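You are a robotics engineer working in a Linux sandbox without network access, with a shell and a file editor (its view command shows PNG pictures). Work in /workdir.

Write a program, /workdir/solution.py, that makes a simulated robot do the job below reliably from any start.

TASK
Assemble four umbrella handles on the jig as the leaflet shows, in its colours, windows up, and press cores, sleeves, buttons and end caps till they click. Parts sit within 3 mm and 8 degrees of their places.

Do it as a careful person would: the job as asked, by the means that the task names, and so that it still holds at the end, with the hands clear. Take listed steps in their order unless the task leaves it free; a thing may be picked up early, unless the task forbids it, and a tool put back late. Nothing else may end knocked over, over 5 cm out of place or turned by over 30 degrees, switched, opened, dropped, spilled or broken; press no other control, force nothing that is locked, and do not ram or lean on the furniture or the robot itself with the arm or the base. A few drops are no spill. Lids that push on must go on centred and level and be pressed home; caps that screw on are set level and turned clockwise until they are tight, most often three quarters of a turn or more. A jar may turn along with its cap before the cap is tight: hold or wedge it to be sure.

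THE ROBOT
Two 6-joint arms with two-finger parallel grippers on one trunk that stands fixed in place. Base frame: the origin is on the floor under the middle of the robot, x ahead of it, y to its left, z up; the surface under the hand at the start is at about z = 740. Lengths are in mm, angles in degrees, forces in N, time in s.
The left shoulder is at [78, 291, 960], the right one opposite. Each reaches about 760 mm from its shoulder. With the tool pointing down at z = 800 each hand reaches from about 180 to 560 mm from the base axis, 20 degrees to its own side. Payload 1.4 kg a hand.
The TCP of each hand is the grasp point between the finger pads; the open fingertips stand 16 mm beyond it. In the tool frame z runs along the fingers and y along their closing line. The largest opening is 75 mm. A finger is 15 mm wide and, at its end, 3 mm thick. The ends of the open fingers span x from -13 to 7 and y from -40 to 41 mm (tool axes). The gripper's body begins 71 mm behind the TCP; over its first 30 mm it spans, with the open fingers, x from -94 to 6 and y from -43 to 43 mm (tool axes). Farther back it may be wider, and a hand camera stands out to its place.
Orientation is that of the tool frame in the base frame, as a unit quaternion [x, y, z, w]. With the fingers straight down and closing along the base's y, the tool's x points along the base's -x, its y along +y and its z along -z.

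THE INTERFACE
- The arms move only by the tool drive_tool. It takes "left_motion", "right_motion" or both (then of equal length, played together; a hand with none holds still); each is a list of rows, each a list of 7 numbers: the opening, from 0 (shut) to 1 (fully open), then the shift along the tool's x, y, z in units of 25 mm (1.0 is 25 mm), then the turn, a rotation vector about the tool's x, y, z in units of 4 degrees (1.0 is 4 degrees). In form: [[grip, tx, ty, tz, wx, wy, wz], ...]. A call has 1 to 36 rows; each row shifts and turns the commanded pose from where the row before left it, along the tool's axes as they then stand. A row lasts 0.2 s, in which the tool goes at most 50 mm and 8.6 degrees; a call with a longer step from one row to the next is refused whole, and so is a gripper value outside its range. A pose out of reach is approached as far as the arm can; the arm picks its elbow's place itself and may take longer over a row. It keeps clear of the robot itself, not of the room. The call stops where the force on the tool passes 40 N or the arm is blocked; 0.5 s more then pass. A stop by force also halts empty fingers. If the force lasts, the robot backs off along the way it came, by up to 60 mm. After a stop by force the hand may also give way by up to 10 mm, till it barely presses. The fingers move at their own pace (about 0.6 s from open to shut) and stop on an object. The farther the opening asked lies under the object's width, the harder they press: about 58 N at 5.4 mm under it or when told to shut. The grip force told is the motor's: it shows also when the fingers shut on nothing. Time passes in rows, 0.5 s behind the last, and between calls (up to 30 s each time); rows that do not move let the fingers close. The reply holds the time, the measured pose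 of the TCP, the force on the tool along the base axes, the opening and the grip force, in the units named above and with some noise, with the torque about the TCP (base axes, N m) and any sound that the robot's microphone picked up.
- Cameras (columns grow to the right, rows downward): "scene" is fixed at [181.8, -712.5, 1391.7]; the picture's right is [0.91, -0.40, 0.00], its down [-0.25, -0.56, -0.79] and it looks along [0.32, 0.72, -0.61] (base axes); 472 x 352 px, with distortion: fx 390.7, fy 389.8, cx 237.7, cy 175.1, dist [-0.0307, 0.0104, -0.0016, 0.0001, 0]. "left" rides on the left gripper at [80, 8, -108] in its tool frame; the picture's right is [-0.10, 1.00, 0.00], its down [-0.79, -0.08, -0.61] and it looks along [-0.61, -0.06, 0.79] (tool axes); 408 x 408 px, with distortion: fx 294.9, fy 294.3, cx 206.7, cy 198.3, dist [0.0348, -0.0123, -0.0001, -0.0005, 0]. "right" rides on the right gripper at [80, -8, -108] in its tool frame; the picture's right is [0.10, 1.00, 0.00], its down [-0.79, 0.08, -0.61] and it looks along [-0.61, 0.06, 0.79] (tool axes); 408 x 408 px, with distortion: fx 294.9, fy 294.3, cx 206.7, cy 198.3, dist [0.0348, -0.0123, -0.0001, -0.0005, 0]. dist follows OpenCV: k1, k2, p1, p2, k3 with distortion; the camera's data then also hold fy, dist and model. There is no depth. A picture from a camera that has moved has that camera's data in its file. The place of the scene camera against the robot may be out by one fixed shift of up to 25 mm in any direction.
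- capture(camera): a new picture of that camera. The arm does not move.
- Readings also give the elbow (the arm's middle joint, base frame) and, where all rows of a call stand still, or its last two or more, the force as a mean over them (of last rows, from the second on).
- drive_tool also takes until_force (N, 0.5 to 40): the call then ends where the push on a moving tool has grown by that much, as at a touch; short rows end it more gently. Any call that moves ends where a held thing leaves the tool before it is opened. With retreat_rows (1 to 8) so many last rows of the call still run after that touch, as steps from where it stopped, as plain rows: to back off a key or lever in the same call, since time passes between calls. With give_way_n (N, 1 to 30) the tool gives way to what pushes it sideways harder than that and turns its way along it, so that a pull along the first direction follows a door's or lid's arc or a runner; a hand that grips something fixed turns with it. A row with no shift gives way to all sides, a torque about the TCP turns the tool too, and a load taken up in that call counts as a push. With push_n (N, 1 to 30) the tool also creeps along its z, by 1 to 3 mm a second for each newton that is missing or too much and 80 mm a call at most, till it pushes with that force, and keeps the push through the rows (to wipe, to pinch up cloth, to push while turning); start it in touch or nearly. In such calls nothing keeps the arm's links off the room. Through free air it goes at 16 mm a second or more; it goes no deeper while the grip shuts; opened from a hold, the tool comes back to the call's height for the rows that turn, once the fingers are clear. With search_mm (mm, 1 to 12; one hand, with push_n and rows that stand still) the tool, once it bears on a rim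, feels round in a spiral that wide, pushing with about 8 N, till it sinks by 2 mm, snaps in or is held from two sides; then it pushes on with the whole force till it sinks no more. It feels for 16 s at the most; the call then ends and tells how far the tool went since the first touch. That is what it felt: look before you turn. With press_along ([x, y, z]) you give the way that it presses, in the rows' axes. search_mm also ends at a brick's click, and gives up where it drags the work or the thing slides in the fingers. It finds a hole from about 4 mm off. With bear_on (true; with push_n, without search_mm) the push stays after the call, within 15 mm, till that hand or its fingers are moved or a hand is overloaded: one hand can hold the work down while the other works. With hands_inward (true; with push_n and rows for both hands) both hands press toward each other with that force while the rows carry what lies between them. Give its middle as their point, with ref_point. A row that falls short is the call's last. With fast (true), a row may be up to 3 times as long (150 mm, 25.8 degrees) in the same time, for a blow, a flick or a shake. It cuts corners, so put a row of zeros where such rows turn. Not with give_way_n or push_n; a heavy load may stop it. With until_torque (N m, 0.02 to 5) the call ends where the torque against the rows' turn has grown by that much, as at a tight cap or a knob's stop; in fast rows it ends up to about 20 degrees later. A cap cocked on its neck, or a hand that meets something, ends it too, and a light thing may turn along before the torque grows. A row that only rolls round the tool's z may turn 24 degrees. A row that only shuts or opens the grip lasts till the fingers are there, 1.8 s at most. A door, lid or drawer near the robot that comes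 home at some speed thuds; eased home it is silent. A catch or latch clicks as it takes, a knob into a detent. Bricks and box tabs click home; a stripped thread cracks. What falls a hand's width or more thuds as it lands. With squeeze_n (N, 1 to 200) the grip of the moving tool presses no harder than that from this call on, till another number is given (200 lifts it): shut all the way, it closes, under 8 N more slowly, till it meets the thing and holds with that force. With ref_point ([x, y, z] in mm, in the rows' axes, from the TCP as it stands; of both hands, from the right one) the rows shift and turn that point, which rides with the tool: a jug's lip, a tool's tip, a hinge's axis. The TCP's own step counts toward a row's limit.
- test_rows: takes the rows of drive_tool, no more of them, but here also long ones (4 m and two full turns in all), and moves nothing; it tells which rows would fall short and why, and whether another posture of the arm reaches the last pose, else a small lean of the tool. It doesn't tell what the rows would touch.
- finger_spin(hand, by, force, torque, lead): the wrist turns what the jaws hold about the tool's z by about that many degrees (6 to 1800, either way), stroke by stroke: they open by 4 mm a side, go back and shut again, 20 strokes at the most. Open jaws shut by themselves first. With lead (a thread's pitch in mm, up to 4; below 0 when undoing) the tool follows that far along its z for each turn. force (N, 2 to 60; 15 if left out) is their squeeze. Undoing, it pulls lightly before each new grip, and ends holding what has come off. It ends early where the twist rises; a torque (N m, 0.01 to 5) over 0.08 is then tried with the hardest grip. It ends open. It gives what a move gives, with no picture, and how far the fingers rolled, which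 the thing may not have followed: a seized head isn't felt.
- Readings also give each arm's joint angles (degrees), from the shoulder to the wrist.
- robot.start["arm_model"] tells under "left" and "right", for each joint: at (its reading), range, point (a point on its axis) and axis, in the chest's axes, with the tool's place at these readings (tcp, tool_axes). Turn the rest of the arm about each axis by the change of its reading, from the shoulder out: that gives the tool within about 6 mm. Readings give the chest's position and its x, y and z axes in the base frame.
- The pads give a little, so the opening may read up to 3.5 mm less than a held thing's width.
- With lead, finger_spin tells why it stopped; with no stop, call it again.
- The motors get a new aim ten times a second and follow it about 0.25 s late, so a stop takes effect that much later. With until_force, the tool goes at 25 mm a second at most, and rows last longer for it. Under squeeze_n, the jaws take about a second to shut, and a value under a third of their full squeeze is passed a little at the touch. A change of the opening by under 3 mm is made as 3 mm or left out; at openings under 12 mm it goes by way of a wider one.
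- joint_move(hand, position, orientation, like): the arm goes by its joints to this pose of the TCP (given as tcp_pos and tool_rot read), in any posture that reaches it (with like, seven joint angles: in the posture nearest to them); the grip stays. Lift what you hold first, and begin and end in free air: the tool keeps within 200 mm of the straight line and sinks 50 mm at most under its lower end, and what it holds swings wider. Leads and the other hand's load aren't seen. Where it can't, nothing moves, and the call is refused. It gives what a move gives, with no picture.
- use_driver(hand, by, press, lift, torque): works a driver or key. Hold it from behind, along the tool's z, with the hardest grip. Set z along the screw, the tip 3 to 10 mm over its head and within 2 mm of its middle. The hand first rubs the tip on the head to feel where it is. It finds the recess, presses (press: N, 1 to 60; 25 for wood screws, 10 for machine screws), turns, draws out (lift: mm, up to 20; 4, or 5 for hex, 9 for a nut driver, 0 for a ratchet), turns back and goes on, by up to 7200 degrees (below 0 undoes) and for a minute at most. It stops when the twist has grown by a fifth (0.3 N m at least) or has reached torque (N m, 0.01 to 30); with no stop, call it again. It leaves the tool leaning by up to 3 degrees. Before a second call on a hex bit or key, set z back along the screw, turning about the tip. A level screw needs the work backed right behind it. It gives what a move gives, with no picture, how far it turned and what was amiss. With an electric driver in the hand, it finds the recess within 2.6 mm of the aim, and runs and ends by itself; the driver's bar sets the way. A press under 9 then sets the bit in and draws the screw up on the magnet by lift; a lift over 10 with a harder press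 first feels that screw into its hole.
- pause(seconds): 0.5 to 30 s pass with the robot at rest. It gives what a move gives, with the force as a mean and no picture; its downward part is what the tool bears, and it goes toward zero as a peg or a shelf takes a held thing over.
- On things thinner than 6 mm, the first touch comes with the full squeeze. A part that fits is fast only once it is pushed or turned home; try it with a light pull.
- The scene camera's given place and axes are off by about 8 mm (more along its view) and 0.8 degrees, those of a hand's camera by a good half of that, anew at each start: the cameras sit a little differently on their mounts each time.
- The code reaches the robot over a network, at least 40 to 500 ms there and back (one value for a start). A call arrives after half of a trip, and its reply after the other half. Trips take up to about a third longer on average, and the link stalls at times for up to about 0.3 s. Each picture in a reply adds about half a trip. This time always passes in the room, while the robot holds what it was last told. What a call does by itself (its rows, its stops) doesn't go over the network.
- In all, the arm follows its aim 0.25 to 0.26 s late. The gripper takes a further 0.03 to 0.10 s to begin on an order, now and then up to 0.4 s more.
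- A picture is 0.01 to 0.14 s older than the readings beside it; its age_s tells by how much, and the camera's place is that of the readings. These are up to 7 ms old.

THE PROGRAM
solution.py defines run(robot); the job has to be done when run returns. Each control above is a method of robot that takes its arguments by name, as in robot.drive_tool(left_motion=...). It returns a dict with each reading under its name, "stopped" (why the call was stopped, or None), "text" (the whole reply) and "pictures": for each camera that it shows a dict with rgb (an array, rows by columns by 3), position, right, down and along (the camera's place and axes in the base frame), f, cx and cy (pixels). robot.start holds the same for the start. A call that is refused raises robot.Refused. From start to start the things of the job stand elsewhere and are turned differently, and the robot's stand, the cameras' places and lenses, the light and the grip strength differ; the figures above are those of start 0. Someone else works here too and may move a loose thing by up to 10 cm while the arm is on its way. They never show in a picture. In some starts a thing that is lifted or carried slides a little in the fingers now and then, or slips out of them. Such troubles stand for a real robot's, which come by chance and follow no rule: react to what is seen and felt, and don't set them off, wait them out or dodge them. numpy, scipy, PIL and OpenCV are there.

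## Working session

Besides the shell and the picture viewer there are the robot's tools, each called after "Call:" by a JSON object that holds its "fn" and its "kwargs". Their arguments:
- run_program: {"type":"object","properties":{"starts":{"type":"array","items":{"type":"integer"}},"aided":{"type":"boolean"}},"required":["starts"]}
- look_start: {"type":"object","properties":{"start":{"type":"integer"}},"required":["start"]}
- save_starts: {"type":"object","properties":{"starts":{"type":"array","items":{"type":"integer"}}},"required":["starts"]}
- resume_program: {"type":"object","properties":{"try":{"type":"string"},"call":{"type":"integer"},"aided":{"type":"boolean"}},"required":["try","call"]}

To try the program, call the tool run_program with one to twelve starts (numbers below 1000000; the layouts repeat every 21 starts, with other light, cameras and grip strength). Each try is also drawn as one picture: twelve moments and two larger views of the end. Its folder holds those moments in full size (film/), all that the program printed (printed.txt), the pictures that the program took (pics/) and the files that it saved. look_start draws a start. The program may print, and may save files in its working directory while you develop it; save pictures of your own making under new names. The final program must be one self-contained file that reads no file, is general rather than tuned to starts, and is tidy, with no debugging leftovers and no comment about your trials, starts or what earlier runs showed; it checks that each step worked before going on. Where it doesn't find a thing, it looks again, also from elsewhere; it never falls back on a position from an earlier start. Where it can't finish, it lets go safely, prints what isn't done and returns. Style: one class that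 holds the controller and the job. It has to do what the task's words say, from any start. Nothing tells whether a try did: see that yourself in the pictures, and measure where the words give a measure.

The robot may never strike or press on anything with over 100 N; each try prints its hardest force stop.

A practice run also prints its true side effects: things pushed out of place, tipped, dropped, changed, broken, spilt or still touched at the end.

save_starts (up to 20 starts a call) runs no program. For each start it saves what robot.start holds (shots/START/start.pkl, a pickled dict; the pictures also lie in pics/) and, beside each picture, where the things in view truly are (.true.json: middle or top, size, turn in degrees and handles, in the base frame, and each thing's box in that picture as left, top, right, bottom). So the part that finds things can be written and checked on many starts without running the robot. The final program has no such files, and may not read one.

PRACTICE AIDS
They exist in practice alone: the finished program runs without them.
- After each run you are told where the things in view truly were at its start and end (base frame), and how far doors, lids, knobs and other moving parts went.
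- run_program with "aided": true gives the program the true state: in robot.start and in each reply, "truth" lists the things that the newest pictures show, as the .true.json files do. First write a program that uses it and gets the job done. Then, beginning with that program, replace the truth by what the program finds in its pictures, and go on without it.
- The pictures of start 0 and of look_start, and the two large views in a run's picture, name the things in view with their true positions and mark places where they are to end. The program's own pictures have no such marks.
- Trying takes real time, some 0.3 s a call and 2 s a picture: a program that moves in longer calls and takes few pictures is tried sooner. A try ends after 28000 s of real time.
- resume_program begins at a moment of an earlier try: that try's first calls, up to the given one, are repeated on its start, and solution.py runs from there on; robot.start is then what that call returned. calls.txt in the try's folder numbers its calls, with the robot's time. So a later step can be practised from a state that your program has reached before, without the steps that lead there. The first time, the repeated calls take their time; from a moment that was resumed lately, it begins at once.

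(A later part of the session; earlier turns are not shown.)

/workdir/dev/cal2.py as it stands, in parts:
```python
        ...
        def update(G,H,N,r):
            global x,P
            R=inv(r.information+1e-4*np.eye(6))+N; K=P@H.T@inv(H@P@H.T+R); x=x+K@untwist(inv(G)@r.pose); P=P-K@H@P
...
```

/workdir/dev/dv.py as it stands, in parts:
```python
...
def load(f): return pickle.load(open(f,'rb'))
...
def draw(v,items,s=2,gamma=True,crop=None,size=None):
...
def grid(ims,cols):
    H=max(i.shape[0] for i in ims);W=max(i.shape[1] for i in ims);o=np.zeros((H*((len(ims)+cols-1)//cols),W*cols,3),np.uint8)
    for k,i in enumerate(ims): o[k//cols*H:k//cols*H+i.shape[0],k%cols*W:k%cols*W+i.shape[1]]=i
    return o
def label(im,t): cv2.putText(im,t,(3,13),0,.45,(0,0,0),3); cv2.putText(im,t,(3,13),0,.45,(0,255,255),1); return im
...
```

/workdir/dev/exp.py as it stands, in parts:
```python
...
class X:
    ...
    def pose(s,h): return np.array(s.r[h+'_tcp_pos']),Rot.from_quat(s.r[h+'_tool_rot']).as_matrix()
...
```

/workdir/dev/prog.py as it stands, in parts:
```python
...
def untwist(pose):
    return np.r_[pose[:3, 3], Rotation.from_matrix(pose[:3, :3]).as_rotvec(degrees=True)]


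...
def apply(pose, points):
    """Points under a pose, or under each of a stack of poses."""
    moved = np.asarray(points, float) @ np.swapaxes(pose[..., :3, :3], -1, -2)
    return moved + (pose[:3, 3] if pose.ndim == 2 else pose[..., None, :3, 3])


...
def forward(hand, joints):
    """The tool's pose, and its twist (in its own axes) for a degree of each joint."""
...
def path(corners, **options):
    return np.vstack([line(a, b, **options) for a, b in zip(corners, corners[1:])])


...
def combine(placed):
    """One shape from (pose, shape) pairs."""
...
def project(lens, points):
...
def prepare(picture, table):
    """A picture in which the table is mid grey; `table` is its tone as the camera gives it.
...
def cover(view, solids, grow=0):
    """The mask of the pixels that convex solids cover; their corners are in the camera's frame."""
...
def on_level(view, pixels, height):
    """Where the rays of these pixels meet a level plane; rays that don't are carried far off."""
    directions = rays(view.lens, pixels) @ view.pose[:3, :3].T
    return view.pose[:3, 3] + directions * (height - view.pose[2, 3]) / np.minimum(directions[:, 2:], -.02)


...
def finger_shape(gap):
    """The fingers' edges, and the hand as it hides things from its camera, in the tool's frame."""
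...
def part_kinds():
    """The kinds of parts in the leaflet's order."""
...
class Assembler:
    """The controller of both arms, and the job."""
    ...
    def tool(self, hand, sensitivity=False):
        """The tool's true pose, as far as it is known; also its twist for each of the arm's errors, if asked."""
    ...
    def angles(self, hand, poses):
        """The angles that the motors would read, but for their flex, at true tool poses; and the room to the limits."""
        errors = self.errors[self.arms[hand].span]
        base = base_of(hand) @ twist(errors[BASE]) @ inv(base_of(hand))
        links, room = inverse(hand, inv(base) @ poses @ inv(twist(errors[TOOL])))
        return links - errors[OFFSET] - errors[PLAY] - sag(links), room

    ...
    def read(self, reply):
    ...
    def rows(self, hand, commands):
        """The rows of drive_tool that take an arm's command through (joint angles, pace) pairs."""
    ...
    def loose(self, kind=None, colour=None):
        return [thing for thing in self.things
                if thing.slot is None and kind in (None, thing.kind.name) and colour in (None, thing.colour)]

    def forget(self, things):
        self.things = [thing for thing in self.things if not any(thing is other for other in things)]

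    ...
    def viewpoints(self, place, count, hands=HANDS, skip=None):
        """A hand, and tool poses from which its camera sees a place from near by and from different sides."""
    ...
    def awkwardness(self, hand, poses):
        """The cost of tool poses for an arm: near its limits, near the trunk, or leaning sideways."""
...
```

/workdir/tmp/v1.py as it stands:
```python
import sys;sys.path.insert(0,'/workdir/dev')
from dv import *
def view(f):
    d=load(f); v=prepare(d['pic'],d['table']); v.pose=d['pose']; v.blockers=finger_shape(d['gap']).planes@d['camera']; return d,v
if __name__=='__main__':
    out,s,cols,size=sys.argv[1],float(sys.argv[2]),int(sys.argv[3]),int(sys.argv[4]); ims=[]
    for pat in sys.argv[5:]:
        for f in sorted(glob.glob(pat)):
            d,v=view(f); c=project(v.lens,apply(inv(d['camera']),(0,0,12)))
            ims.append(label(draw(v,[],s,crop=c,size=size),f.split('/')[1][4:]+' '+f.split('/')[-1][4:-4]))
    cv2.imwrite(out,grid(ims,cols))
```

```bash
cd /workdir && grep -h "REPLY" runs/022_start*/out.txt | sed -e 's/\[[0-9]*\]//; s/[-0-9.]\+/N/g' | sort | uniq -c | sort -rn | cut -c1-230 | head -20; echo; grep -A8 "== button 2  call 892" runs/022_start3/out.txt | cut -c1-260;  grep -A6 "== sleeve 0  call 732" runs/022_start13/out.txt | cut -c1-260
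```

```text
   2052     REPLY hardest press of base, trunk or arm so far: N N
     52     REPLY heard: snap
     11     REPLY the left forearm leant on something, up to N N | stopped in row N (left hand): the arm was blocked; the commanded pose is now the measured one
     11     REPLY the left forearm leant on something, up to N N
     11     REPLY heard: snap | hardest press of base, trunk or arm so far: N N
      4     REPLY the left forearm leant on something, up to N N | stopped in row N (left hand): the force on the tool passed its limit at N N (the readings are from after the stop); the commanded pose is now the mea
      4     REPLY left hand out of reach, approached as far as the arm can: row N (row N: the arm would meet the robot's body; short by N mm and N degrees)
      3     REPLY the left forearm leant on something, up to N N | hardest press of base, trunk or arm so far: N N | stopped in row N (left hand): the arm was blocked; the commanded pose is now the measured one
      3     REPLY right hand out of reach, approached as far as the arm can: row N (row N: the arm would meet the robot's body; short by N mm and N degrees)
      2     REPLY the left forearm leant on something, up to N N | stopped in row N (left hand): the arm was blocked (forearm on something outside); the commanded pose is now the measured one
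      1     REPLY the left forearm leant on something, up to N N | stopped in row N (left hand): the force on the tool passed its limit at N N (the readings are from after the stop); the commanded pose is now the meas
      1     REPLY the left forearm leant on something, up to N N | hardest press of base, trunk or arm so far: N N
      1     REPLY stopped in row N (left hand): the held thing left the tool; the commanded pose is now the measured one
      1     REPLY right hand out of reach, approached as far as the arm can: row N (row N: the arm can't take that pose from this posture; short by N mm and N degrees) | hardest press of base, trunk or arm so far: 
      1     REPLY heard: snap | stopped in row N (right hand): the arm was blocked; the commanded pose is now the measured one

== button 2  call 892 t 1313 cpu 67 MB 295
   [896] REPLY right hand out of reach, approached as far as the arm can: row 7 (row 7: the arm would meet the robot's body; short by 3.0 mm and 7.0 degrees)
Trying again: the arm met something on its way
   in move < travel < look_at < inspect < fit_part < persist call 896
== button 2  call 898 t 1324 cpu 67 MB 295
STOCK call 947 fixtures [[275.0, 276.0, 745.0], [303.0, -201.0, 745.0], 'tray (423 -295 751) yaw 1 tilt 1', [531.0, 261.0, 745.0], [696.0, 462.0, 745.0], [683.0, 632.0, 880.0], [718.0, 54.0, 880.0]]
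      white cap (525 354 768) yaw 7 tilt 1 s0.98
      white cap (541 172 769) yaw 5 tilt 1 s0.95
      white cap (539 229 768) yaw 6 tilt 1 s0.91
== sleeve 0  call 732 t 1364 cpu 59 MB 295
   [735] REPLY left hand out of reach, approached as far as the arm can: row 7 (row 7: the arm would meet the robot's body; short by 3.0 mm and 5.0 degrees)
Trying again: the arm met something on its way
   in move < travel < look_at < inspect < fit_part < persist call 735
== sleeve 0  call 737 t 1375 cpu 59 MB 295
   [750] REPLY the left forearm leant on something, up to 13 N | stopped in row 4 (left hand): the force on the tool passed its limit at 40 N (the readings are from after the stop); the commanded pose is now the mea
   [753] REPLY the left forearm leant on something, up to 62 N | stopped in row 4 (left hand): the arm was blocked; the commanded pose is now the measured one
```

```bash
cd /workdir && for s in 0 2 3 5 13 14; do echo "## $s"; grep -E "leant|out of reach|left the tool|blocked" runs/022_start$s/out.txt | sed -e 's/REPLY//; s/the commanded pose.*//; s/hardest press of base, trunk or arm so far/hp/; s/(the readings.*//; s/approached as far as the arm can//;s/ on something, up to//; s/stopped in row//; s/the force on the tool passed its limit at/F/' | cut -c1-120 | tr '\n' ';' | sed 's/   */ /g' | cut -c1-1100; echo; done; grep -h "hardest press" runs/022_start13/out.txt | tail -1; grep -h "hardest press" runs/022_start0/out.txt | tail -1;  grep -B12 -m1 leant runs/022_start13/out.txt | cut -c1-200
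```

```text
## 0
 [666] the left forearm leant 6 N | 4 (left hand): F 40 N ; [669] the left forearm leant 41 N | 4 (left hand): the arm was blocked; ; [672] the left forearm leant 6 N; [866] the left forearm leant 11 N | 4 (left hand): F 40 N ; [869] the left forearm leant 26 N | 3 (left hand): the arm was blocked; ; [872] the left forearm leant 13 N; [1059] the left forearm leant 29 N | 4 (left hand): F 40 N ; [1062] the left forearm leant 42 N | 5 (left hand): F 40 N ; [1065] the left forearm leant 11 N; [2603] 7 (left hand): the held thing left the tool; ;

## 2

## 3
 [292] the left forearm leant 10 N; [295] the left forearm leant 38 N | 3 (left hand): the arm was blocked; ; [298] the left forearm leant 77 N | 4 (left hand): the arm was blocked; ; [301] the left forearm leant 7 N; [896] right hand out of reach, : row 7 (row 7: the arm would meet the robot's body; short by 3.0 mm and 7.0 degrees); [951] right hand out of reach, : row 9 (row 9: the arm would meet the robot's body; short by 3.0 mm and 7.0 degrees); [963] the left forearm leant 29 N | 6 (left hand): the arm was blocked (forearm on something outside); ; [966] the left forearm leant 38 N | 4 (left hand): the arm was blocked (forearm on something outside); ; [969] the left forearm leant 31 N | 3 (left hand): the arm was blocked; ; [972] the left forearm leant 11 N; [1010] right hand out of reach, : row 8 (row 8: the arm would meet the robot's body; short by 1.0 mm and 5.0 degrees;

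## 5
 [290] the left forearm leant 16 N; [293] the left forearm leant 47 N | hp: 40 N | 3 (left hand): the arm was blocked; ; [296] the left forearm leant 41 N | hp: 40 N | 3 (left hand): the arm was blocked; ; [936] the left forearm leant 35 N | hp: 40 N | 11 (left hand): the arm was blocked; ; [939] the left forearm leant 4 N | hp: 40 N;Trying again: a pose is out of reach; [1793] right hand out of reach, : row 1 (row 1: the arm can't take that pose from this posture; short by 9.0 mm and ;Trying again: a pose is out of reach;

## 13
 [676] the left forearm leant 17 N | 22 (left hand): the arm was blocked; ; [735] left hand out of reach, : row 7 (row 7: the arm would meet the robot's body; short by 3.0 mm and 5.0 degrees); [750] the left forearm leant 13 N | 4 (left hand): F 40 N ; [753] the left forearm leant 62 N | 4 (left hand): the arm was blocked; ; [756] the left forearm leant 5 N; [793] left hand out of reach, : row 9 (row 9: the arm would meet the robot's body; short by 3.0 mm and 7.0 degrees); [847] left hand out of reach, : row 13 (row 13: the arm would meet the robot's body; short by 3.0 mm and 6.0 degrees; [886] the left forearm leant 27 N | 5 (left hand): the arm was blocked; ; [889] the left forearm leant 12 N | 3 (left hand): the arm was blocked; ; [929] left hand out of reach, : row 12 (row 12: the arm would meet the robot's body; short by 3.0 mm and 7.0 degrees;

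## 14
 [250] heard: snap | 1 (right hand): the arm was blocked; ; [890] the left forearm leant 36 N | 5 (left hand): the arm was blocked; ; [893] the left forearm leant 20 N | 3 (left hand): the arm was blocked; ; [1254] the left forearm leant 5 N; [1258] the left forearm leant 5 N; [1259] the left forearm leant 6 N;

      red button (281 -416 745) yaw 99 tilt 2 s0.98
      white button (276 -94 742) yaw -88 tilt 4 s0.75
      black button (505 -310 743) yaw 144 tilt 4 s0.88
      yellow button (303 -60 744) yaw 61 tilt 2 s0.92
  inspect[660] beige catch (431 612 751) yaw -16 tilt 89 s0.79 -> (434 609 750) yaw -14 tilt 90 s0.70 | true beige catch (433 610 751) yaw -15.0 tilt 90
  stage? beige catch (434 609 750) yaw -14 tilt 90 s0.70 direct None
  pick[660] left cost 2.5 w 17.2 open 31.2 [ -0.   -8.2  22.8  32.9  32.9 -85.6] tool [ 32. -41.  71.]
   locate[662] catch Q 0.59 [ 6.19 -2.96 -0.45 -0.21  0.23 -1.05]  | true beige catch (433 610 751) yaw -15.0 tilt 90
   locate[664] catch Q 0.59 [-0.32  0.64 -0.96  1.88  0.59  1.04]  | true beige catch (433 610 751) yaw -15.0 tilt 90
   locate[666] catch Q 0.62 [ 1.51  1.5  -1.02  1.94  0.46 -0.16]  | true beige catch (433 610 751) yaw -15.0 tilt 90
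   settle 1.40 in 6
   grip[675] gap 16.0 Q 0.54 [ 0.   -0.57 -0.19  0.79  0.44  0.19] 
   [676] REPLY the left forearm leant on something, up to 17 N | stopped in row 22 (left hand): the arm was blocked; the commanded pose is now the measured one
```

```bash
cd /workdir && cat >> dev/dv.py <<'E'
import json
def looks(run,s):
    L=[]
    with open(glob.glob(f'/workdir/runs/{run}_start{s}')[0]+'/looks.pkl','rb') as f:
        while True:
            try: L.append(pickle.load(f)); L[-1]['dir']=f'/workdir/runs/{run}_start{s}'
            except EOFError: return L
def lview(d):
    b='%s/pics/%03d_%s'%(d['dir'],d['n'],d['h']); p=json.load(open(b+'.json')); p['rgb']=cv2.imread(b+'.png')[:,:,::-1].copy()
    v=prepare(p,d['table']); v.pose=d['pose']; v.hand=d['h']; v.gap=d['gap']; v.joints=d['q']; v.command=d['c']; v.n=d['n']
    F=combine([(inv(d['camera']),finger_shape(d['gap']))]); v.blockers,v.free=F.planes,~cover(v,F.solids,3); return v
def state(run,s,n):
    A=Assembler.__new__(Assembler); vars(A).update(load(f'/workdir/runs/{run}_start{s}/state_{n:04d}.pkl')); K=part_kinds()
    for k in K: vars(A.kinds[k]).update(vars(K[k]))
    return A
E
cat > tmp/a1.py <<'E'
from v1 import *
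for s,a,b in [(0,660,673),(3,287,302),(5,288,297),(13,674,680),(14,885,894),(5,930,940)]:
    for d in looks('022',s):
        if d['tag']=='look' and d['h']=='left' and a<=d['n']<=b: print(s,d['n'],d['q'].round(),forward('left',d['q'])[0][:3,3].round())
E
python tmp/a1.py; ls runs/022_start0/film | head -20; sed -n 664,668p runs/022_start0/calls.txt
```

```text
0 661 [-31.  12. 105.  75.  91.   1.] [256. 423. 936.]
0 664 [-67.  12. 104.  75.  91.   1.] [150. 514. 937.]
0 667 [-63.  19.  95.  77.  91.   1.] [181. 541. 940.]
0 670 [-59.  21.  89.  77.  90.   1.] [213. 552. 946.]
0 673 [-22.  37.  63.  64.  90.   0.] [482. 470. 947.]
3 287 [ 18.  12. 105.  73.  90.  -1.] [284. 228. 934.]
3 290 [-25.  12. 105.  74.  90.   1.] [271. 397. 932.]
3 293 [-58.  12. 106.  75.  90.   0.] [178. 488. 932.]
3 296 [-57.  14. 101.  85.  90.   0.] [172. 473. 956.]
3 299 [-54.  16.  96.  86.  90.   0.] [193. 482. 961.]
3 302 [-15.  37.  62.  64.  90.  -1.] [503. 417. 950.]
5 288 [-25.  12. 105.  74.  91.   0.] [270. 400. 933.]
5 291 [-57.  12. 106.  75.  90.   0.] [181. 489. 935.]
5 294 [-57.  13. 101.  85.  90.   0.] [173. 474. 957.]
5 297 [-56.  14. 100.  84.  90.   1.] [180. 476. 957.]
13 675 [-32.  33. 115. -10. 117.  31.] [425. 596. 802.]
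14 885 [-32.  14. 107.  73.  91.  -0.] [252. 422. 919.]
14 888 [-67.  15. 106.  73.  91.  -0.] [146. 511. 919.]
14 891 [-59.  25.  88.  77.  91.   0.] [209. 556. 933.]
14 894 [-59.  24.  88.  75.  91.   0.] [216. 561. 932.]
5 933 [-24.  34.  90.  57.  85. -99.] [423. 492. 850.]
5 935 [-20.  32.  94.  50. 105.  69.] [429. 439. 844.]
00_0s.png
01_85s.png
02_207s.png
03_517s.png
04_902s.png
05_1246s.png
06_1701s.png
07_2322s.png
08_3005s.png
09_3693s.png
10_4309s.png
11_4778s.png
664 1015.5 s capture
665 1015.6 s capture
666 1016.9 s drive_tool
667 1017.0 s capture
668 1017.1 s capture
```

```bash
cd /workdir && python - <<'E'
import cv2,glob,numpy as np
ims=[cv2.imread(f) for f in ['runs/022_start0/pics/000_scene.png','runs/022_start3/pics/000_scene.png','runs/022_start5/pics/000_scene.png','runs/022_start13/pics/000_scene.png']]
ims=[(255*(i/255.)**.7).astype(np.uint8) for i in ims]
cv2.imwrite('tmp/o.png',np.vstack([np.hstack(ims[:2]),np.hstack(ims[2:])]))
import json
for s in (0,3,5,13,14,2): print(s,json.load(open(f'runs/022_start{s}/pics/000_scene.json'))['position'])
E
```

```text
0 [181.8, -712.5, 1391.7]
3 [137.0, -872.2, 1171.3]
5 [132.1, -776.4, 1507.2]
13 [31.8, 3.3, 1453.5]
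14 [-38.0, -758.6, 1261.9]
2 [56.7, 278.5, 2161.4]
```

View /workdir/tmp/o.png

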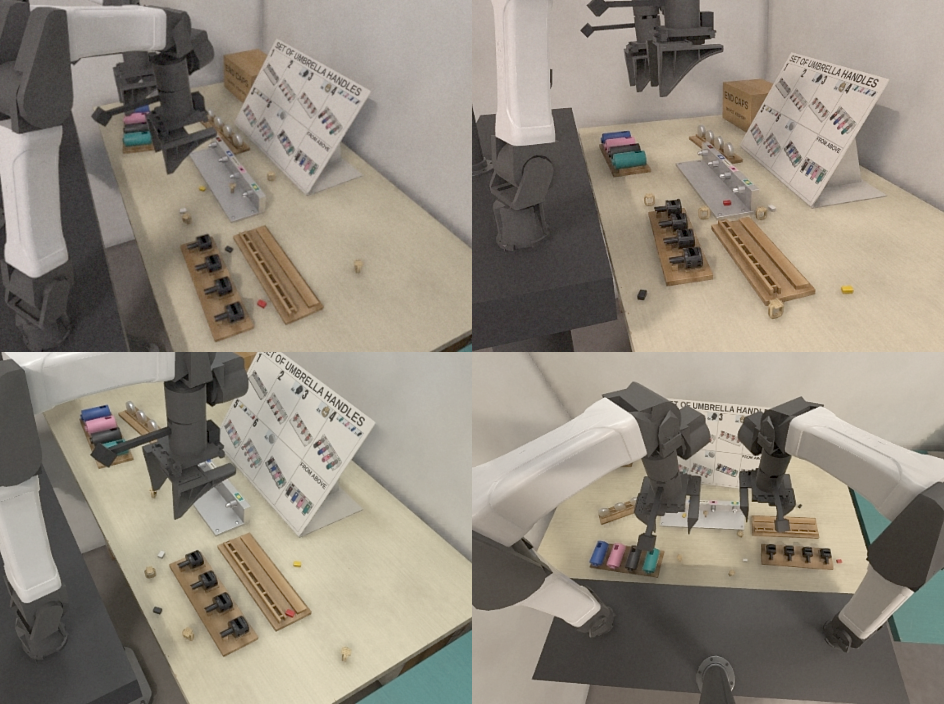

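```bash
cd /workdir && cat > tmp/a2.py <<'E'
from v1 import *
ims=[]
for s,ns in [(0,(664,667,670)),(3,(293,296,302))]:
    for d in looks('022',s):
        if d['tag']=='look' and d['n'] in ns: ims.append(label(draw(lview(d),[],.8),'%d %d'%(s,d['n'])))
cv2.imwrite('tmp/o.png',grid(ims,3))
for s,n in [(0,128),(2,83),(3,152),(5,75),(13,215),(14,106)]:
    A=state('022',s,n); T=A.top[:,0]-A.jig[:2,3]; print(s,A.jig[:2,3].round(),T.min(0).round(),T.max(0).round(),T[T[:,1]>400].round().astype(int).tolist())
E
python tmp/a2.py
```

```text
Traceback (most recent call last):
  File "/workdir/tmp/a2.py", line 5, in <module>
    if d['tag']=='look' and d['n'] in ns: ims.append(label(draw(lview(d),[],.8),'%d %d'%(s,d['n'])))
                                                                ~~~~~^^^
  File "/workdir/dev/dv.py", line 57, in lview
    b='%s/pics/%03d_%s'%(d['dir'],d['n'],d['h']); p=json.load(open(b+'.json')); p['rgb']=cv2.imread(b+'.png')[:,:,::-1].copy()
                                                              ~~~~^^^^^^^^^^^
FileNotFoundError: [Errno 2] No such file or directory: '/workdir/runs/022_start0/pics/664_left.json'
```

```bash
cd /workdir && ls runs/022_start0/pics | grep png | sort -n | sed -n '1,8p;150,160p' | tr '\n' ' '; python - <<'E'
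import sys;sys.path.insert(0,'tmp')
from v1 import *
L=[d['n'] for d in looks('022',0) if d['tag']=='look']; print(L[:6],L[146:158],len(L))
E
grep -n capture runs/022_start0/calls.txt | sed -n '1,6p;147,150p'
```

```text
000_left.png 000_right.png 000_scene.png 010_left.png 011_right.png 013_left.png 014_right.png 016_left.png 457_left.png 461_right.png 463_right.png 465_right.png 467_right.png 469_right.png 475_right.png 477_right.png 480_right.png 482_right.png 486_right.png [8, 9, 11, 12, 14, 15] [414, 417, 419, 421, 423, 425, 431, 433, 436, 438, 442, 461] 778
8:8 11.5 s capture
9:9 11.6 s capture
11:11 13.7 s capture
12:12 13.8 s capture
14:14 15.7 s capture
15:15 15.8 s capture
414:414 637.8 s capture
417:417 657.6 s capture
419:419 663.4 s capture
421:421 667.8 s capture
```

```bash
cd /workdir && python - <<'E'
s=open('dev/dv.py').read()
s=s.replace("""            except EOFError: return L
""","""            except EOFError: break
    P=sorted([f[:-4] for f in glob.glob(L[0]['dir']+'/pics/*.png') if '/000_' not in f],key=lambda f:int(f.split('/')[-1].split('_')[0])); N=sorted({d['n'] for d in L}); P=P[len(P)-len(N):]
    M=dict(zip(N,P))
    for d in L: d['file']=M[d['n']]
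    return L
""").replace("b='%s/pics/%03d_%s'%(d['dir'],d['n'],d['h']);","b=d['file']; assert b.endswith(d['h']);")
open('dev/dv.py','w').write(s)
E
python tmp/a2.py
```

```text
0 [527.  72.] [-306. -608.] [195. 577.] [[195, 577], [-300, 577], [-303, 523]]
2 [521. 115.] [-303. -600.] [201. 534.] [[201, 486], [198, 534], [-294, 534], [-297, 528], [-300, 465]]
3 [475.  21.] [-299. -581.] [247. 601.] [[232, 598], [76, 601], [-65, 601], [-263, 595], [-299, 556], [-299, 472]]
5 [515.  11.] [-315. -571.] [207. 599.] [[207, 578], [174, 581], [6, 590], [-243, 599], [-273, 599], [-282, 584], [-285, 578]]
13 [468.  77.] [-298. -598.] [254. 572.] [[215, 572], [-292, 572], [-295, 545]]
14 [526.  65.] [-308. -601.] [196. 584.] [[196, 584], [-299, 584], [-305, 512]]
```

View /workdir/tmp/o.png

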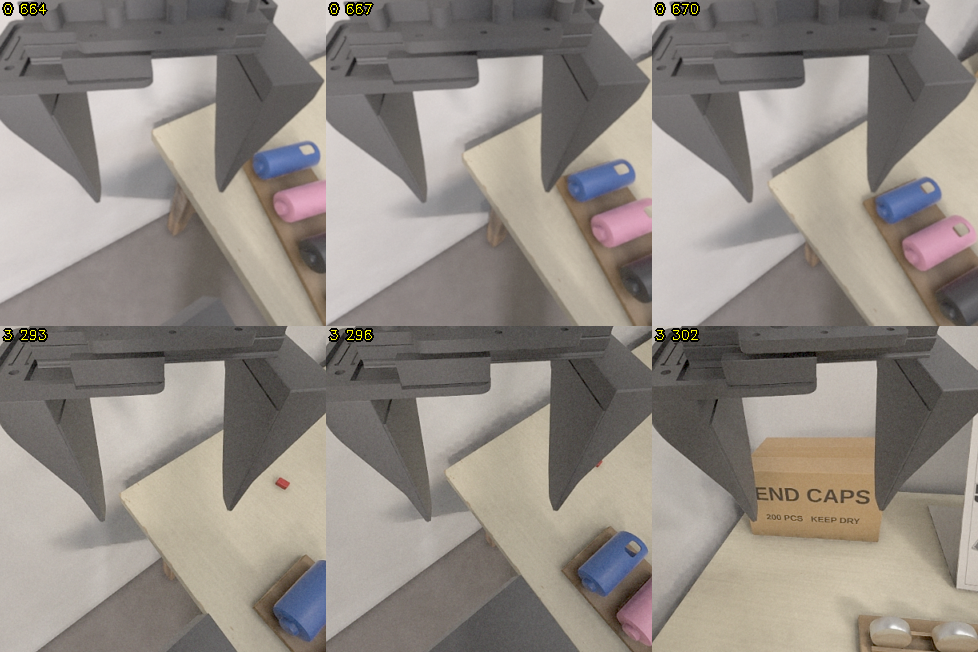

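```bash
cd /workdir && cat > tmp/a3.py <<'E'
from v1 import *
for s,n,px in [(0,664,[(407,28),(194.5,144.5)]),(3,293,[(407,29),(213,138)])]:
    d=[d for d in looks('022',s) if d['n']==n][0]; print(s,on_level(lview(d),np.array(px,float),0).round(),d['jig'][:3,3].round())
for s in (3,5):
  for d in looks('022',s)[:22]:
    if d['h']=='left' and d['q'][0]<-20: print(s,d['n'],d['q'].round(1),d['c'].round(1))
E
python tmp/a3.py; grep -l leant runs/02[01]*/out.txt runs/01*/out.txt | head; sed -n '/== catch 2  call 549/,/== catch 2  call 569/p' runs/022_start13/out.txt | cut -c1-170
```

```text
0 [[-410.  691.    0.]
 [ 339.  702.    0.]] [521.  70. 782.]
3 [[-395.  787.    0.]
 [ 282.  724.    0.]] [472.  21. 782.]
3 14 [-49.9  12.3 105.6  73.6  90.1   0.5] [-50.   12.8 105.1  74.1  90.   -0. ]
3 17 [-38.2  31.2  73.4  74.8  90.3  -0.4] [-38.   32.5  71.8  75.7  90.    0. ]
3 20 [-26.1  38.   59.4  65.1  90.3  -0.5] [-26.   39.2  58.3  64.5  90.   -0. ]
5 11 [-49.9  12.1 105.6  74.4  90.4   0.5] [-50.   12.8 105.1  74.1  90.   -0. ]
5 14 [-38.   31.5  72.7  75.3  90.5   0.2] [-38.   32.5  71.8  75.7  90.    0. ]
5 17 [-26.   38.   59.2  65.6  90.4  -0.1] [-26.   39.2  58.3  64.5  90.   -0. ]
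== catch 2  call 549 t 1020 cpu 44 MB 295
  inspect[553] beige catch (414 549 754) yaw -15 tilt 1 s0.72 -> (418 547 753) yaw 166 tilt 3 s0.62 | true beige catch (426 547 753) yaw -15.0 tilt 0
  pick[553] left cost 0.0 w 22.5 open 36.5 [ -0.8   0.   15.8   0.  -10.    0. ] tool [  2.  -9. -14.]
   locate[555] catch Q 0.65 [ 5.43 -1.09  1.   -2.26 -2.55 -0.3 ]  | true beige catch (426 547 753) yaw -15.0 tilt 0
   locate[557] catch Q 0.07 [ 0.09 -1.55  2.35  0.01 -0.73 -0.01]  | no truth near
   locate[559] catch Q 0.08 [-0.22 -3.2   3.21  0.16 -0.47 -0.01]  | no truth near
   settle 1.25 in 6
Trying again: the fingers missed the catch
   in pick < fit_part < persist call 567
== catch 2  call 569 t 1057 cpu 45 MB 295
```

```bash
cd /workdir && cat > tmp/a4.py <<'E'
from v1 import *
for s,n,k,c in [(3,892,'button','black'),(13,732,'sleeve','black')]:
    A=state('022',s,n); th=A.loose(k,c)[0]; A.forget([th]); h,P=A.viewpoints(th.pose[:3,3],2)
    for p in P:
        q,room=A.angles(h,p); print(s,h,untwist(p@DOWN).round(),q.round(),room.round(),'cam',apply(p,(80,0,-108)).round(),'camend',apply(p,(112,0,-136)).round(),'body',apply(p,(-38,0,-53)).round(),A.awkwardness(h,p[None]))
    A=state('022',s,n+6 if s==3 else n+5); print(A.arms[h].joints.round(),untwist(A.tool(h)@DOWN).round())
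E
python tmp/a4.py; ls tmp | tr '\n' ' ' | cut -c1-600; ls runs | grep -v start[1-9] | tr '\n' ' '
```

```text
3 right [ 208. -350.  849.    5.    1.   30.] [-10.  -7. 144.  48.  86. -42.] 24.0 cam [ 143. -399.  956.] camend [ 117. -417.  984.] body [ 243. -335.  902.] [0.08]
3 right [ 236. -321.  846.  -13.   10.  -75.] [-13.   5. 135.  54.  97.  62.] 31.0 cam [ 242. -236.  950.] camend [ 241. -203.  977.] body [ 259. -354.  897.] [0.62]
[-12.  -2. 141.  48.  89.  -9.] [ 205. -342.  849.    1.    6.   -5.]
13 left [247. 300. 865.  -5.  -2. -45.] [  5.  -7. 138.  46.  84. -41.] 30.0 cam [191. 366. 968.] camend [168. 391. 994.] body [274. 278. 920.] [0.03]
13 left [248. 268. 865.   0.  -6.  90.] [ -0. -19. 147.  45.  92.  88.] 21.0 cam [242. 181. 968.] camend [240. 148. 994.] body [245. 302. 920.] [0.03]
[  3. -11. 140.  46.  86.  -6.] [232. 289. 869.  -3.  -3.  -8.]
a.png a1.py a2.py a3.py a4.py b.png b1.py b2.py c.png c1.py c4.py col.py d1.py d2.py f1.py f10.py f2.py f3.py f4.py f5.py f6.py f7.py f8.py f9.py items.pkl j1.py m1.py m2.py m3.py mock o.png o1.txt o2.txt p0.py p1.py p2.py s1.py s2.py s3.py s4.py s4b.py s5.py small.pkl stock0.pkl stock1.pkl stock10.pkl stock11.pkl stock12.pkl stock13.pkl stock14.pkl stock15.pkl stock16.pkl stock17.pkl stock18.pkl stock19.pkl stock2.pkl stock3.pkl stock4.pkl stock5.pkl stock6.pkl stock7.pkl stock8.pkl stock9.pkl t.py v1.py v2.py v3.py v4.py v5.py v6.py v7.py v8.py 
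003_start0 004_start0 005_start0 006_start0 007_start0 008_start0 010_start0 012_start0 013_start0 014_start0 015_start0 016_start0 020_start0 022_start0 
```

```bash
cd /workdir && sed -n '/== button 0  call 1275/,/== button 0  call 1402/p' runs/022_start0/out.txt | grep -v "hardest\|settle" | sed -e 's/  */ /g; s/slide //' | cut -c1-135 | head -75
```

```text
== button 0 call 1275 t 1880 cpu 140 MB 287
 inspect[1280] red button (334 -74 747) yaw 105 tilt 0 s0.96 -> (336 -77 743) yaw -74 tilt 3 s0.87 | true red button (332 -74 744) yaw 
 pick[1280] left cost 0.2 w 11.2 open 25.2 [ -0.8 0. 16.5 0. -10. 0. ] tool [ -9. -10. -73.]
 locate[1282] button Q 0.91 [-2.68 -1.48 1.42 -0.07 2.14 -2.34] | true red button (332 -74 744) yaw 104.0 tilt 180
 locate[1284] button Q 0.91 [-0.93 0.52 0.26 -0.68 1.39 -0.32] | true red button (332 -74 744) yaw 104.0 tilt 180
 locate[1286] button Q 0.87 [ 0.96 -0.04 -0.66 -0.63 0.07 0.11] | true red button (332 -74 744) yaw 104.0 tilt 180
 grip[1291] gap 10.1 Q 0.67 [-0.74 -0.05 0.55 0.04 -1.14 -0.03] 
 mount[1291]
 grip[1293] gap 10.1 Q 0.71 [ 0.16 -0.18 1.32 -0.06 -0.9 0.04] 
 jig[1293] True Q 0.73 [ 0.3 -0.2 0.21 0.09 -0.07 0.06]
 grip[1295] gap 10.1 Q 0.69 [-1.05 -0.21 0.49 0.01 0.46 0.05] 
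 jig[1295] True Q 0.71 [ 0.16 -0.51 -0.11 0.03 -0.04 -0.03]
 5.6 (-12.1 -1.7) r[-0.1 0.2 0.1] -> 3.2 (-11.0 -1.7) r[0. 0. 0.1]
 touch 0.39
 2.8 (-10.7 -1.7) r[0. 0. 0.1] -> 6.3 (-10.1 -1.9) r[ 0.1 0.2 -0.1]
 grip[1300] gap 10.1 Q 0.72 [ 0.04 0. 0.05 0.05 -0.05 -0.09] 
 jig[1300] True Q 0.71 [ 0.34 0.75 0.41 0.02 -0. 0.1 ]
 grip[1304] gap 10.1 Q 0.68 [ 0.04 0.04 0.05 0.02 0.04 -0.11] 
 jig[1304] True Q 0.70 [ 0.05 0.16 -0.1 0.04 0. 0.02]
 4.5 (-0.5 -0.3) r[ 0.3 0.3 -0.7] -> -0.2 (1.2 -1.6) r[ 0.2 -0. -0.8]
 nudge (2.2, 1.3) -0.8 (-0.1 -1.3) r[ 0.2 0.2 -0.6]
 entered[1309] [0. 0.]
 press[1331] False at [32.5 -9.19 -9.19] of 35.0 [-1.01 -0.73 -0.38]
 grip[1333] gap 10.1 Q 0.69 [ 0.05 0.04 0.05 0.06 0.06 -0.15] 
 jig[1333] True Q 0.72 [-0.34 0.13 -0.6 0.08 0.06 0. ]
 grip[1337] gap 10.1 Q 0.66 [ 0.07 0.04 0.08 0.06 0.02 -0.14] 
 jig[1337] True Q 0.71 [ 0.37 0.19 0.38 0.04 -0.08 0.01]
 4.1 (-0.1 0.5) r[ 0.3 0.4 -0.3] -> -0.5 (1.4 0.7) r[ 0.3 0.1 -0.4]
 nudge (2.2, 1.3) -0.6 (0.9 0.1) r[ 0.3 0.2 -0.5]
 entered[1340] [0. 0.25]
 press[1362] False at [32.5 9.19 9.19] of 35.0 [-0.2 0.64 -1.11]
 grip[1364] gap 10.1 Q 0.60 [ 0.14 0.02 0.14 0.03 0.05 -0.06] 
 jig[1364] True Q 0.71 [-0.01 -0.14 -0.47 0.03 0.03 0.05]
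 grip[1368] gap 10.1 Q 0.65 [ 0.09 0.02 0.09 0.07 -0.07 -0.12] 
 jig[1368] True Q 0.70 [ 0.48 0.05 0.56 0.02 -0.09 0.01]
 5.0 (-0.9 0.0) r[ 0.1 -0.1 0.2] -> -0.8 (-0.7 -0.6) r[-0. -0.2 0.3]
 nudge (2.2, 1.3) -0.8 (-0.3 -0.9) r[ 0. -0.3 0.3]
 entered[1370] [-0.5 0.25]
 press[1392] False at [ 32.5 3.36 -12.56] of 35.0 [-0.63 -0.52 -1. ]
Trying again: the button does not go home
 in mount < fit_part < persist call 1392
== button 0 call 1402 t 2023 cpu 143 MB 287
```

```bash
cd /workdir && cat > tmp/a5.py <<'E'
import re,sys
run=sys.argv[1]; kind=sys.argv[2]
for s in sys.argv[3:]:
    txt=open(f'runs/{run}_start{s}/out.txt').read()
    for blk in re.split(r'(?m)^== ',txt):
        if blk.startswith(kind) and 'pick[' in blk:
            head=blk.split('\n')[0].split(' t ')[0].replace('  call','')[len(kind):]
            ins=re.search(r'inspect.*-> (\(.*?\)) yaw (\S+) tilt (\d+) s(\S+)(?: \| true.*tilt (\S+))?',blk.split('pick[')[0].split('STOCK')[-1].strip().split('  inspect')[-1].join(['inspect','']))
            pk=re.search(r'pick\[\d+\] (\w)\w+ cost (\S+) w (\S+)',blk); gap=re.search(r'grip\[\d+\] gap (\S+)',blk); t=re.search(r'touch (\S+)',blk)
            taps=len(re.findall(r'slide [3-7]\.\d .*-> ',blk)) if kind=='button' else blk.count('slide'); pr=re.findall(r'press\[\d+\] (\w)\w+ at \[ ?(\d+)',blk); end=re.search(r'Trying again: the \w+ (.*)|(STAGED|MOUNTED)',blk)
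            print(s,head,'t%s/%s'%(ins[3],ins[5]) if ins else '',pk[1],pk[2],'w',pk[3],'gap',gap and gap[1],'touch',t and t[1],'taps',taps,''.join(a+b+' ' for a,b in pr),end and (end[1] or end[2])[-14:])
E
python tmp/a5.py 022 button 0 2 3 5 14 | sed 's/None/-/g'
```

```text
0  0 1253 t2/180 r 0.8 w 11.2 gap 10.1 touch - taps 0  STAGED
0  0 1275 t3/180 l 0.2 w 11.2 gap 10.1 touch 0.39 taps 4 F32 F32 F32  es not go home
0  0 1402 t4/180 l 0.8 w 11.2 gap 10.1 touch 0.14 taps 4 F32 F32 F32  es not go home
0  0 1529 t4/- l 1.4 w 11.2 gap 10.5 touch 2.81 taps 7 F32 F32 F32  es not go home
0  0 1689 t3/180 l 2.3 w 11.2 gap 10.1 touch -0.06 taps 3 F32 F32 F32  es not go home
0  0 1824 t3/180 l 0.9 w 11.2 gap 10.1 touch 0.75 taps 8 F32 F32 F32  es not go home
0  0 1981 t2/- l 0.2 w 11.2 gap 10.5 touch 0.68 taps 3 F32 F32 F32  es not go home
0  0 2114 t1/180 l 0.1 w 11.2 gap 10.5 touch 0.03 taps 3 F32 F32 F32  es not go home
0  0 2247 t1/180 l 0.0 w 11.2 gap 10.1 touch -0.01 taps 5 F32 F32 F32  es not go home
0  0 2389 t1/- l 0.7 w 11.2 gap 10.1 touch -0.08 taps 4 F32 F32 F32  es not go home
0  1 2537 t2/- l 0.9 w 11.2 gap - touch - taps 0  ing on its way
0  1 2606 t2/- l 1.1 w 11.2 gap - touch - taps 0  sed the button
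0  1 2628 t1/- l 2.6 w 11.2 gap - touch - taps 0  sed the button
0  1 2648 t0/- l 4.6 w 11.2 gap 10.1 touch -0.82 taps 13  does not go in
0  1 2759 t1/- l 0.0 w 11.2 gap 10.1 touch 2.02 taps 4 F32 F32 F32  es not go home
0  1 2888 t2/- l 0.0 w 11.2 gap 10.1 touch 7.79 taps 13  does not go in
0  1 3002 t88/- l 4.0 w 11.2 gap - touch - taps 0  und the button
0  1 3021 t1/- l 0.0 w 11.2 gap - touch - taps 0  sed the button
0  1 3036 t2/- l 0.2 w 11.2 gap 10.1 touch 3.15 taps 3 F32 F32 F32  es not go home
0  1 3171 t3/- l 0.1 w 11.2 gap 10.1 touch 1.55 taps 4 F32 F32 F32  es not go home
0  2 3303 t3/- l 0.7 w 11.2 gap 10.5 touch 0.52 taps 13  does not go in
0  2 3416 t2/- l 0.7 w 11.2 gap 10.1 touch -0.33 taps 3 F32 F35 F32  es not go home
0  2 3545 t4/- l 1.3 w 11.2 gap 10.1 touch 0.14 taps 4 F32 F32 T34  MOUNTED
2  0 777 t91/90 l 4.5 w 11.2 gap 10.4 touch - taps 0  STAGED
2  0 800 t2/0 l 0.5 w 11.2 gap 10.4 touch -2.67 taps 5 F34 F35 F34  es not go home
2  0 930 t1/0 l 0.4 w 11.2 gap 10.4 touch -1.27 taps 2 T26  MOUNTED
2  1 980 t0/0 r 1.4 w 11.2 gap 10.3 touch - taps 0  STAGED
2  1 1003 t1/0 l 0.5 w 11.2 gap 10.4 touch 2.35 taps 2 T16  MOUNTED
2  2 1042 t3/0 l 0.4 w 11.2 gap 10.4 touch -1.42 taps 1 T30  MOUNTED
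2  3 1095 t2/0 r 0.2 w 11.2 gap 10.4 touch 0.63 taps 11 F32  does not go in
2  3 1242 t3/0 l 0.1 w 11.2 gap 10.1 touch 1.92 taps 13  does not go in
2  3 1356 t2/0 l 1.0 w 11.2 gap 10.4 touch 0.87 taps 3 T24  MOUNTED
3  0 797 t0/0 l 0.0 w 11.2 gap 10.5 touch 1.31 taps 1 T18  MOUNTED
3  1 844 t1/0 l 2.7 w 11.2 gap 10.5 touch 2.47 taps 1 T22  MOUNTED
5  0 716 t23/0 r 7.4 w 11.2 gap - touch - taps 0  und the button
5  0 735 t2/0 r 5.6 w 16.3 gap - touch - taps 0  und the button
5  0 753 t1/0 r 6.9 w 20.1 gap 19.2 touch - taps 0  STAGED
5  0 779 t3/0 l 0.0 w 11.2 gap 10.4 touch 2.41 taps 2 T20  MOUNTED
5  1 824 t4/0 l 1.0 w 11.2 gap - touch - taps 0  sed the button
5  1 844 t3/0 l 0.5 w 11.2 gap - touch - taps 0  sed the button
5  1 864 t91/0 r 4.8 w 16.3 gap 15.6 touch - taps 0  STAGED
5  1 885 t89/90 l 5.0 w 16.3 gap - touch - taps 0  und the button
5  1 904 t89/90 l 4.8 w 16.3 gap 15.6 touch - taps 0  STAGED
5  1 931 t89/180 l 7.9 w 11.2 gap - touch - taps 0  ing on its way
5  1 938 t4/180 l 2.1 w 11.2 gap 10.4 touch 5.09 taps 12 F32  does not go in
5  1 1095 t1/180 l 1.3 w 11.2 gap 10.4 touch 0.42 taps 3 F32 F32 F32  es not go home
5  1 1230 t2/180 l 1.0 w 11.2 gap - touch - taps 0  sed the button
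5  1 1250 t2/180 l 2.1 w 11.2 gap 10.0 touch 2.11 taps 4 F32 F32 F32  es not go home
5  2 1381 t0/- r 0.9 w 11.2 gap 10.4 touch - taps 0  STAGED
5  2 1409 t2/- r 0.0 w 11.2 gap 10.4 touch -0.23 taps 6 F32 F34  does not go in
5  2 1579 t2/- r 0.1 w 11.2 gap 10.4 touch 0.56 taps 2 F32 F32 F32  es not go home
5  2 1741 t1/- r 0.0 w 11.2 gap 10.4 touch 4.65 taps 2  -
5  2 1781 t3/- r 1.0 w 11.2 gap - touch - taps 0  ing on its way
5  2 1795 t4/- r 3.0 w 16.3 gap 15.6 touch - taps 0  STAGED
5  2 1822 t3/- r 0.1 w 11.2 gap 10.4 touch 1.18 taps 12  does not go in
5  2 1932 t1/- r 0.0 w 11.2 gap 10.4 touch -0.39 taps 1 T22  MOUNTED
5  3 1979 t4/- r 1.1 w 11.2 gap 10.4 touch -0.04 taps 13  does not go in
5  3 2087 t1/- r 0.0 w 11.2 gap 10.4 touch -0.40 taps 13  does not go in
5  3 2201 t2/- r 0.2 w 11.2 gap 10.4 touch -0.13 taps 3 F32 F32 F32  es not go home
5  3 2345 t1/- r 0.3 w 11.2 gap 10.4 touch 0.40 taps 13  does not go in
5  3 2462 t1/- r 0.0 w 11.2 gap 10.4 touch 0.03 taps 1 T22  -
14  1 1641 t2/0 r 6.6 w 11.2 gap 10.4 touch 1.82 taps 5 T16  MOUNTED
14  2 1740 t4/0 r 1.0 w 11.2 gap 10.4 touch 1.18 taps 3 F32  does not go in
14  2 1888 t3/0 l 0.0 w 11.2 gap 10.4 touch 2.49 taps 13  does not go in
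14  2 2002 t2/0 l 0.0 w 11.2 gap 10.4 touch 1.72 taps 5 T24  MOUNTED
14  3 2073 t3/0 r 0.3 w 11.2 gap 10.4 touch 2.07 taps 2 T20  MOUNTED
```

```bash
cd /workdir && cat > tmp/a6.py <<'E'
from v1 import *
K=part_kinds()['button']; ims=[]
for s,ns in [(0,(1282,1286,1291,1295)),(3,(803,807,812,816)),(5,(1102,1106,1111,1115))]:
    L=[d for d in looks('022',s) if d['tag'] in('loc','grip') and ns[0]-3<=d['n']<=ns[-1]+6]
    L=[d for d in L if d['tag']=='loc'][::2]+[d for d in L if d['tag']=='grip'][:3:2]
    for d in L:
        v=lview(d); P=inv(v.pose)@d['thing'] if d['tag']=='loc' else inv(d['camera'])@d['grip']
        ims.append(label(draw(v,[],5,crop=project(v.lens,P[:3,3]),size=280),'%d %d'%(s,d['n'])))
cv2.imwrite('tmp/o.png',grid(ims,4))
E
python tmp/a6.py
```

```text
(no output)
```

View /workdir/tmp/o.png

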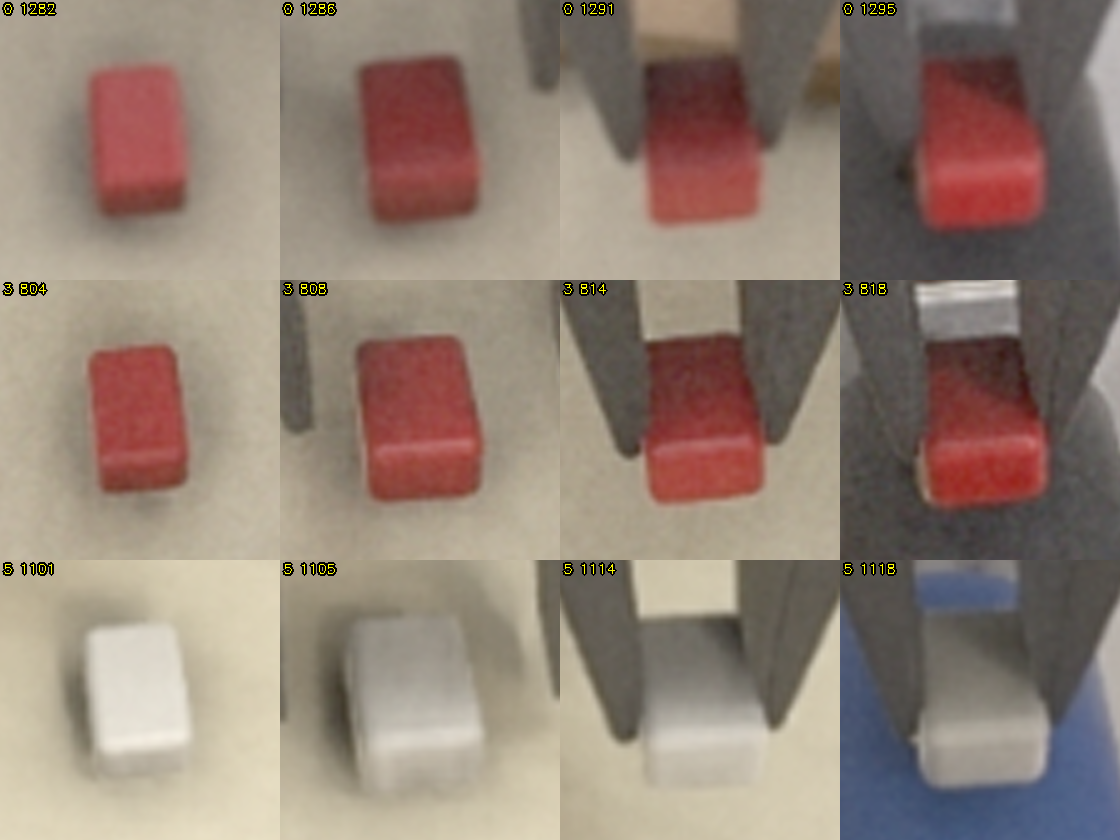

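```bash
cd /workdir && cat > tmp/a7.py <<'E'
from v1 import *
import re
for s in (0,2,3,5,14):
    txt=open(f'runs/022_start{s}/out.txt').read(); marks=[int(x) for x in re.findall(r'(?m)^== .*call (\d+)',txt)]
    L=[d for d in looks('022',s) if d['tag']=='jig' and d['held']=='button']; rows={}
    for d in L:
        P=inv(d['jig'])@d['pose']@inv(d['camera'])@d['grip']; p=P[:3,3]
        if p[2]>30: continue
        J=np.array([round((d['jig'][0,3]-20)/50)*50+20,round((d['jig'][1,3]-20)/50)*50+20,781.8])
        T=[t for t in d['truth'] if t['name'].endswith('button') and norm(t['centre']-J-p)<10]
        k=max(m for m in marks if m<d['n']); rows.setdefault(k,[])
        if T: rows[k].append(np.r_[T[0]['centre']-J-p,T[0]['tilt'],(T[0]['yaw']+90)%180-90])
    for k,r in rows.items():
        if r: r=np.array(r); print(s,k,len(r),'true-est',r.mean(0).round(1),'sd',r.std(0)[:3].round(1))
print([t for t in L[-1]['truth']][:2])
E
python tmp/a7.py
```

```text
0 1275 6 true-est [  2.6   0.4   1.4 178.3   0. ] sd [0.3 0.2 0.3]
0 1402 6 true-est [  2.8   0.3   1.7 178.5   0. ] sd [0.4 0.2 0.5]
0 1529 7 true-est [  0.9   0.5   2.8 170.4  -0.3] sd [0.3 0.2 0.3]
0 1689 6 true-est [  3.    0.1   1.7 177.5  -0.3] sd [0.2 0.3 0.2]
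0 1824 7 true-est [  1.6   0.1   2.6 177.7  -0.4] sd [0.3 0.3 0.4]
0 1981 6 true-est [  2.9   0.3   2.  176.2   0. ] sd [0.4 0.2 0.4]
0 2114 6 true-est [  2.8   0.    1.9 176.7   0. ] sd [0.2 0.2 0.4]
0 2247 6 true-est [  2.8   0.2   2.2 177.   -0.2] sd [0.2 0.3 0.6]
0 2389 4 true-est [  2.9   0.1   1.4 178.8  -0.2] sd [0.4 0.3 0.4]
2 800 7 true-est [3.8 0.1 0.8 0.9 0. ] sd [0.9 0.4 1. ]
2 930 2 true-est [4.  0.2 0.8 1.5 0.5] sd [0.3 0.4 0. ]
2 1003 2 true-est [ 3.6  0.3  0.7  3.5 -0.5] sd [0.3 0.1 0.3]
2 1042 2 true-est [3.4 0.  0.6 1.  0. ] sd [0.3 0.3 0.4]
2 1095 8 true-est [ 2.  -0.1  1.8  0.8 -0.1] sd [0.3 0.2 0.3]
2 1242 4 true-est [ 5.8  0.  -1.3  6.2  0.8] sd [1.6 0.4 1.4]
2 1356 3 true-est [2.2 0.5 1.  3.3 0. ] sd [1.9 0.3 0.5]
3 797 2 true-est [ 2.5  0.1  2.   1.5 -1. ] sd [0.  0.4 0.1]
3 844 2 true-est [2.  0.1 2.1 3.  0. ] sd [0.2 0.1 0.1]
5 779 2 true-est [ 2.9 -0.   1.7  3.5  0. ] sd [0.  0.2 0. ]
5 938 7 true-est [  5.7  -0.4  -1.4 177.4   0.3] sd [1.  0.3 0.6]
5 1095 7 true-est [  3.2   0.1   1.8 179.    0.1] sd [0.2 0.3 0.3]
5 1250 6 true-est [  1.3   0.1   2.  178.2   0.5] sd [1.  0.2 0.6]
14 1641 5 true-est [-0.8 -0.2  2.4  2.   0. ] sd [1.7 0.3 0.9]
14 1740 8 true-est [ 0.8 -0.2  2.6  1.4  0. ] sd [0.8 0.3 0.5]
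14 1888 2 true-est [ 4.3  0.3 -0.7  6.   0. ] sd [0.5 0.3 0.1]
14 2002 2 true-est [ 1.7 -0.6  1.5  4.5  0. ] sd [0.2 0.4 0. ]
14 2073 3 true-est [ 2.8 -0.1  1.   3.7 -0.3] sd [1.3 0.2 1.1]
[{'name': 'beige catch', 'centre': [494.0, 31.0, 786.0], 'size': [17.0, 23.0, 26.0], 'yaw': 180.0, 'tilt': 4, 'foot_top_z': [772.0, 800.0]}, {'name': 'beige catch', 'centre': [495.0, -50.0, 786.0], 'size': [17.0, 23.0, 26.0], 'yaw': 180.0, 'tilt': 3, 'foot_top_z': [772.0, 799.0]}]
```

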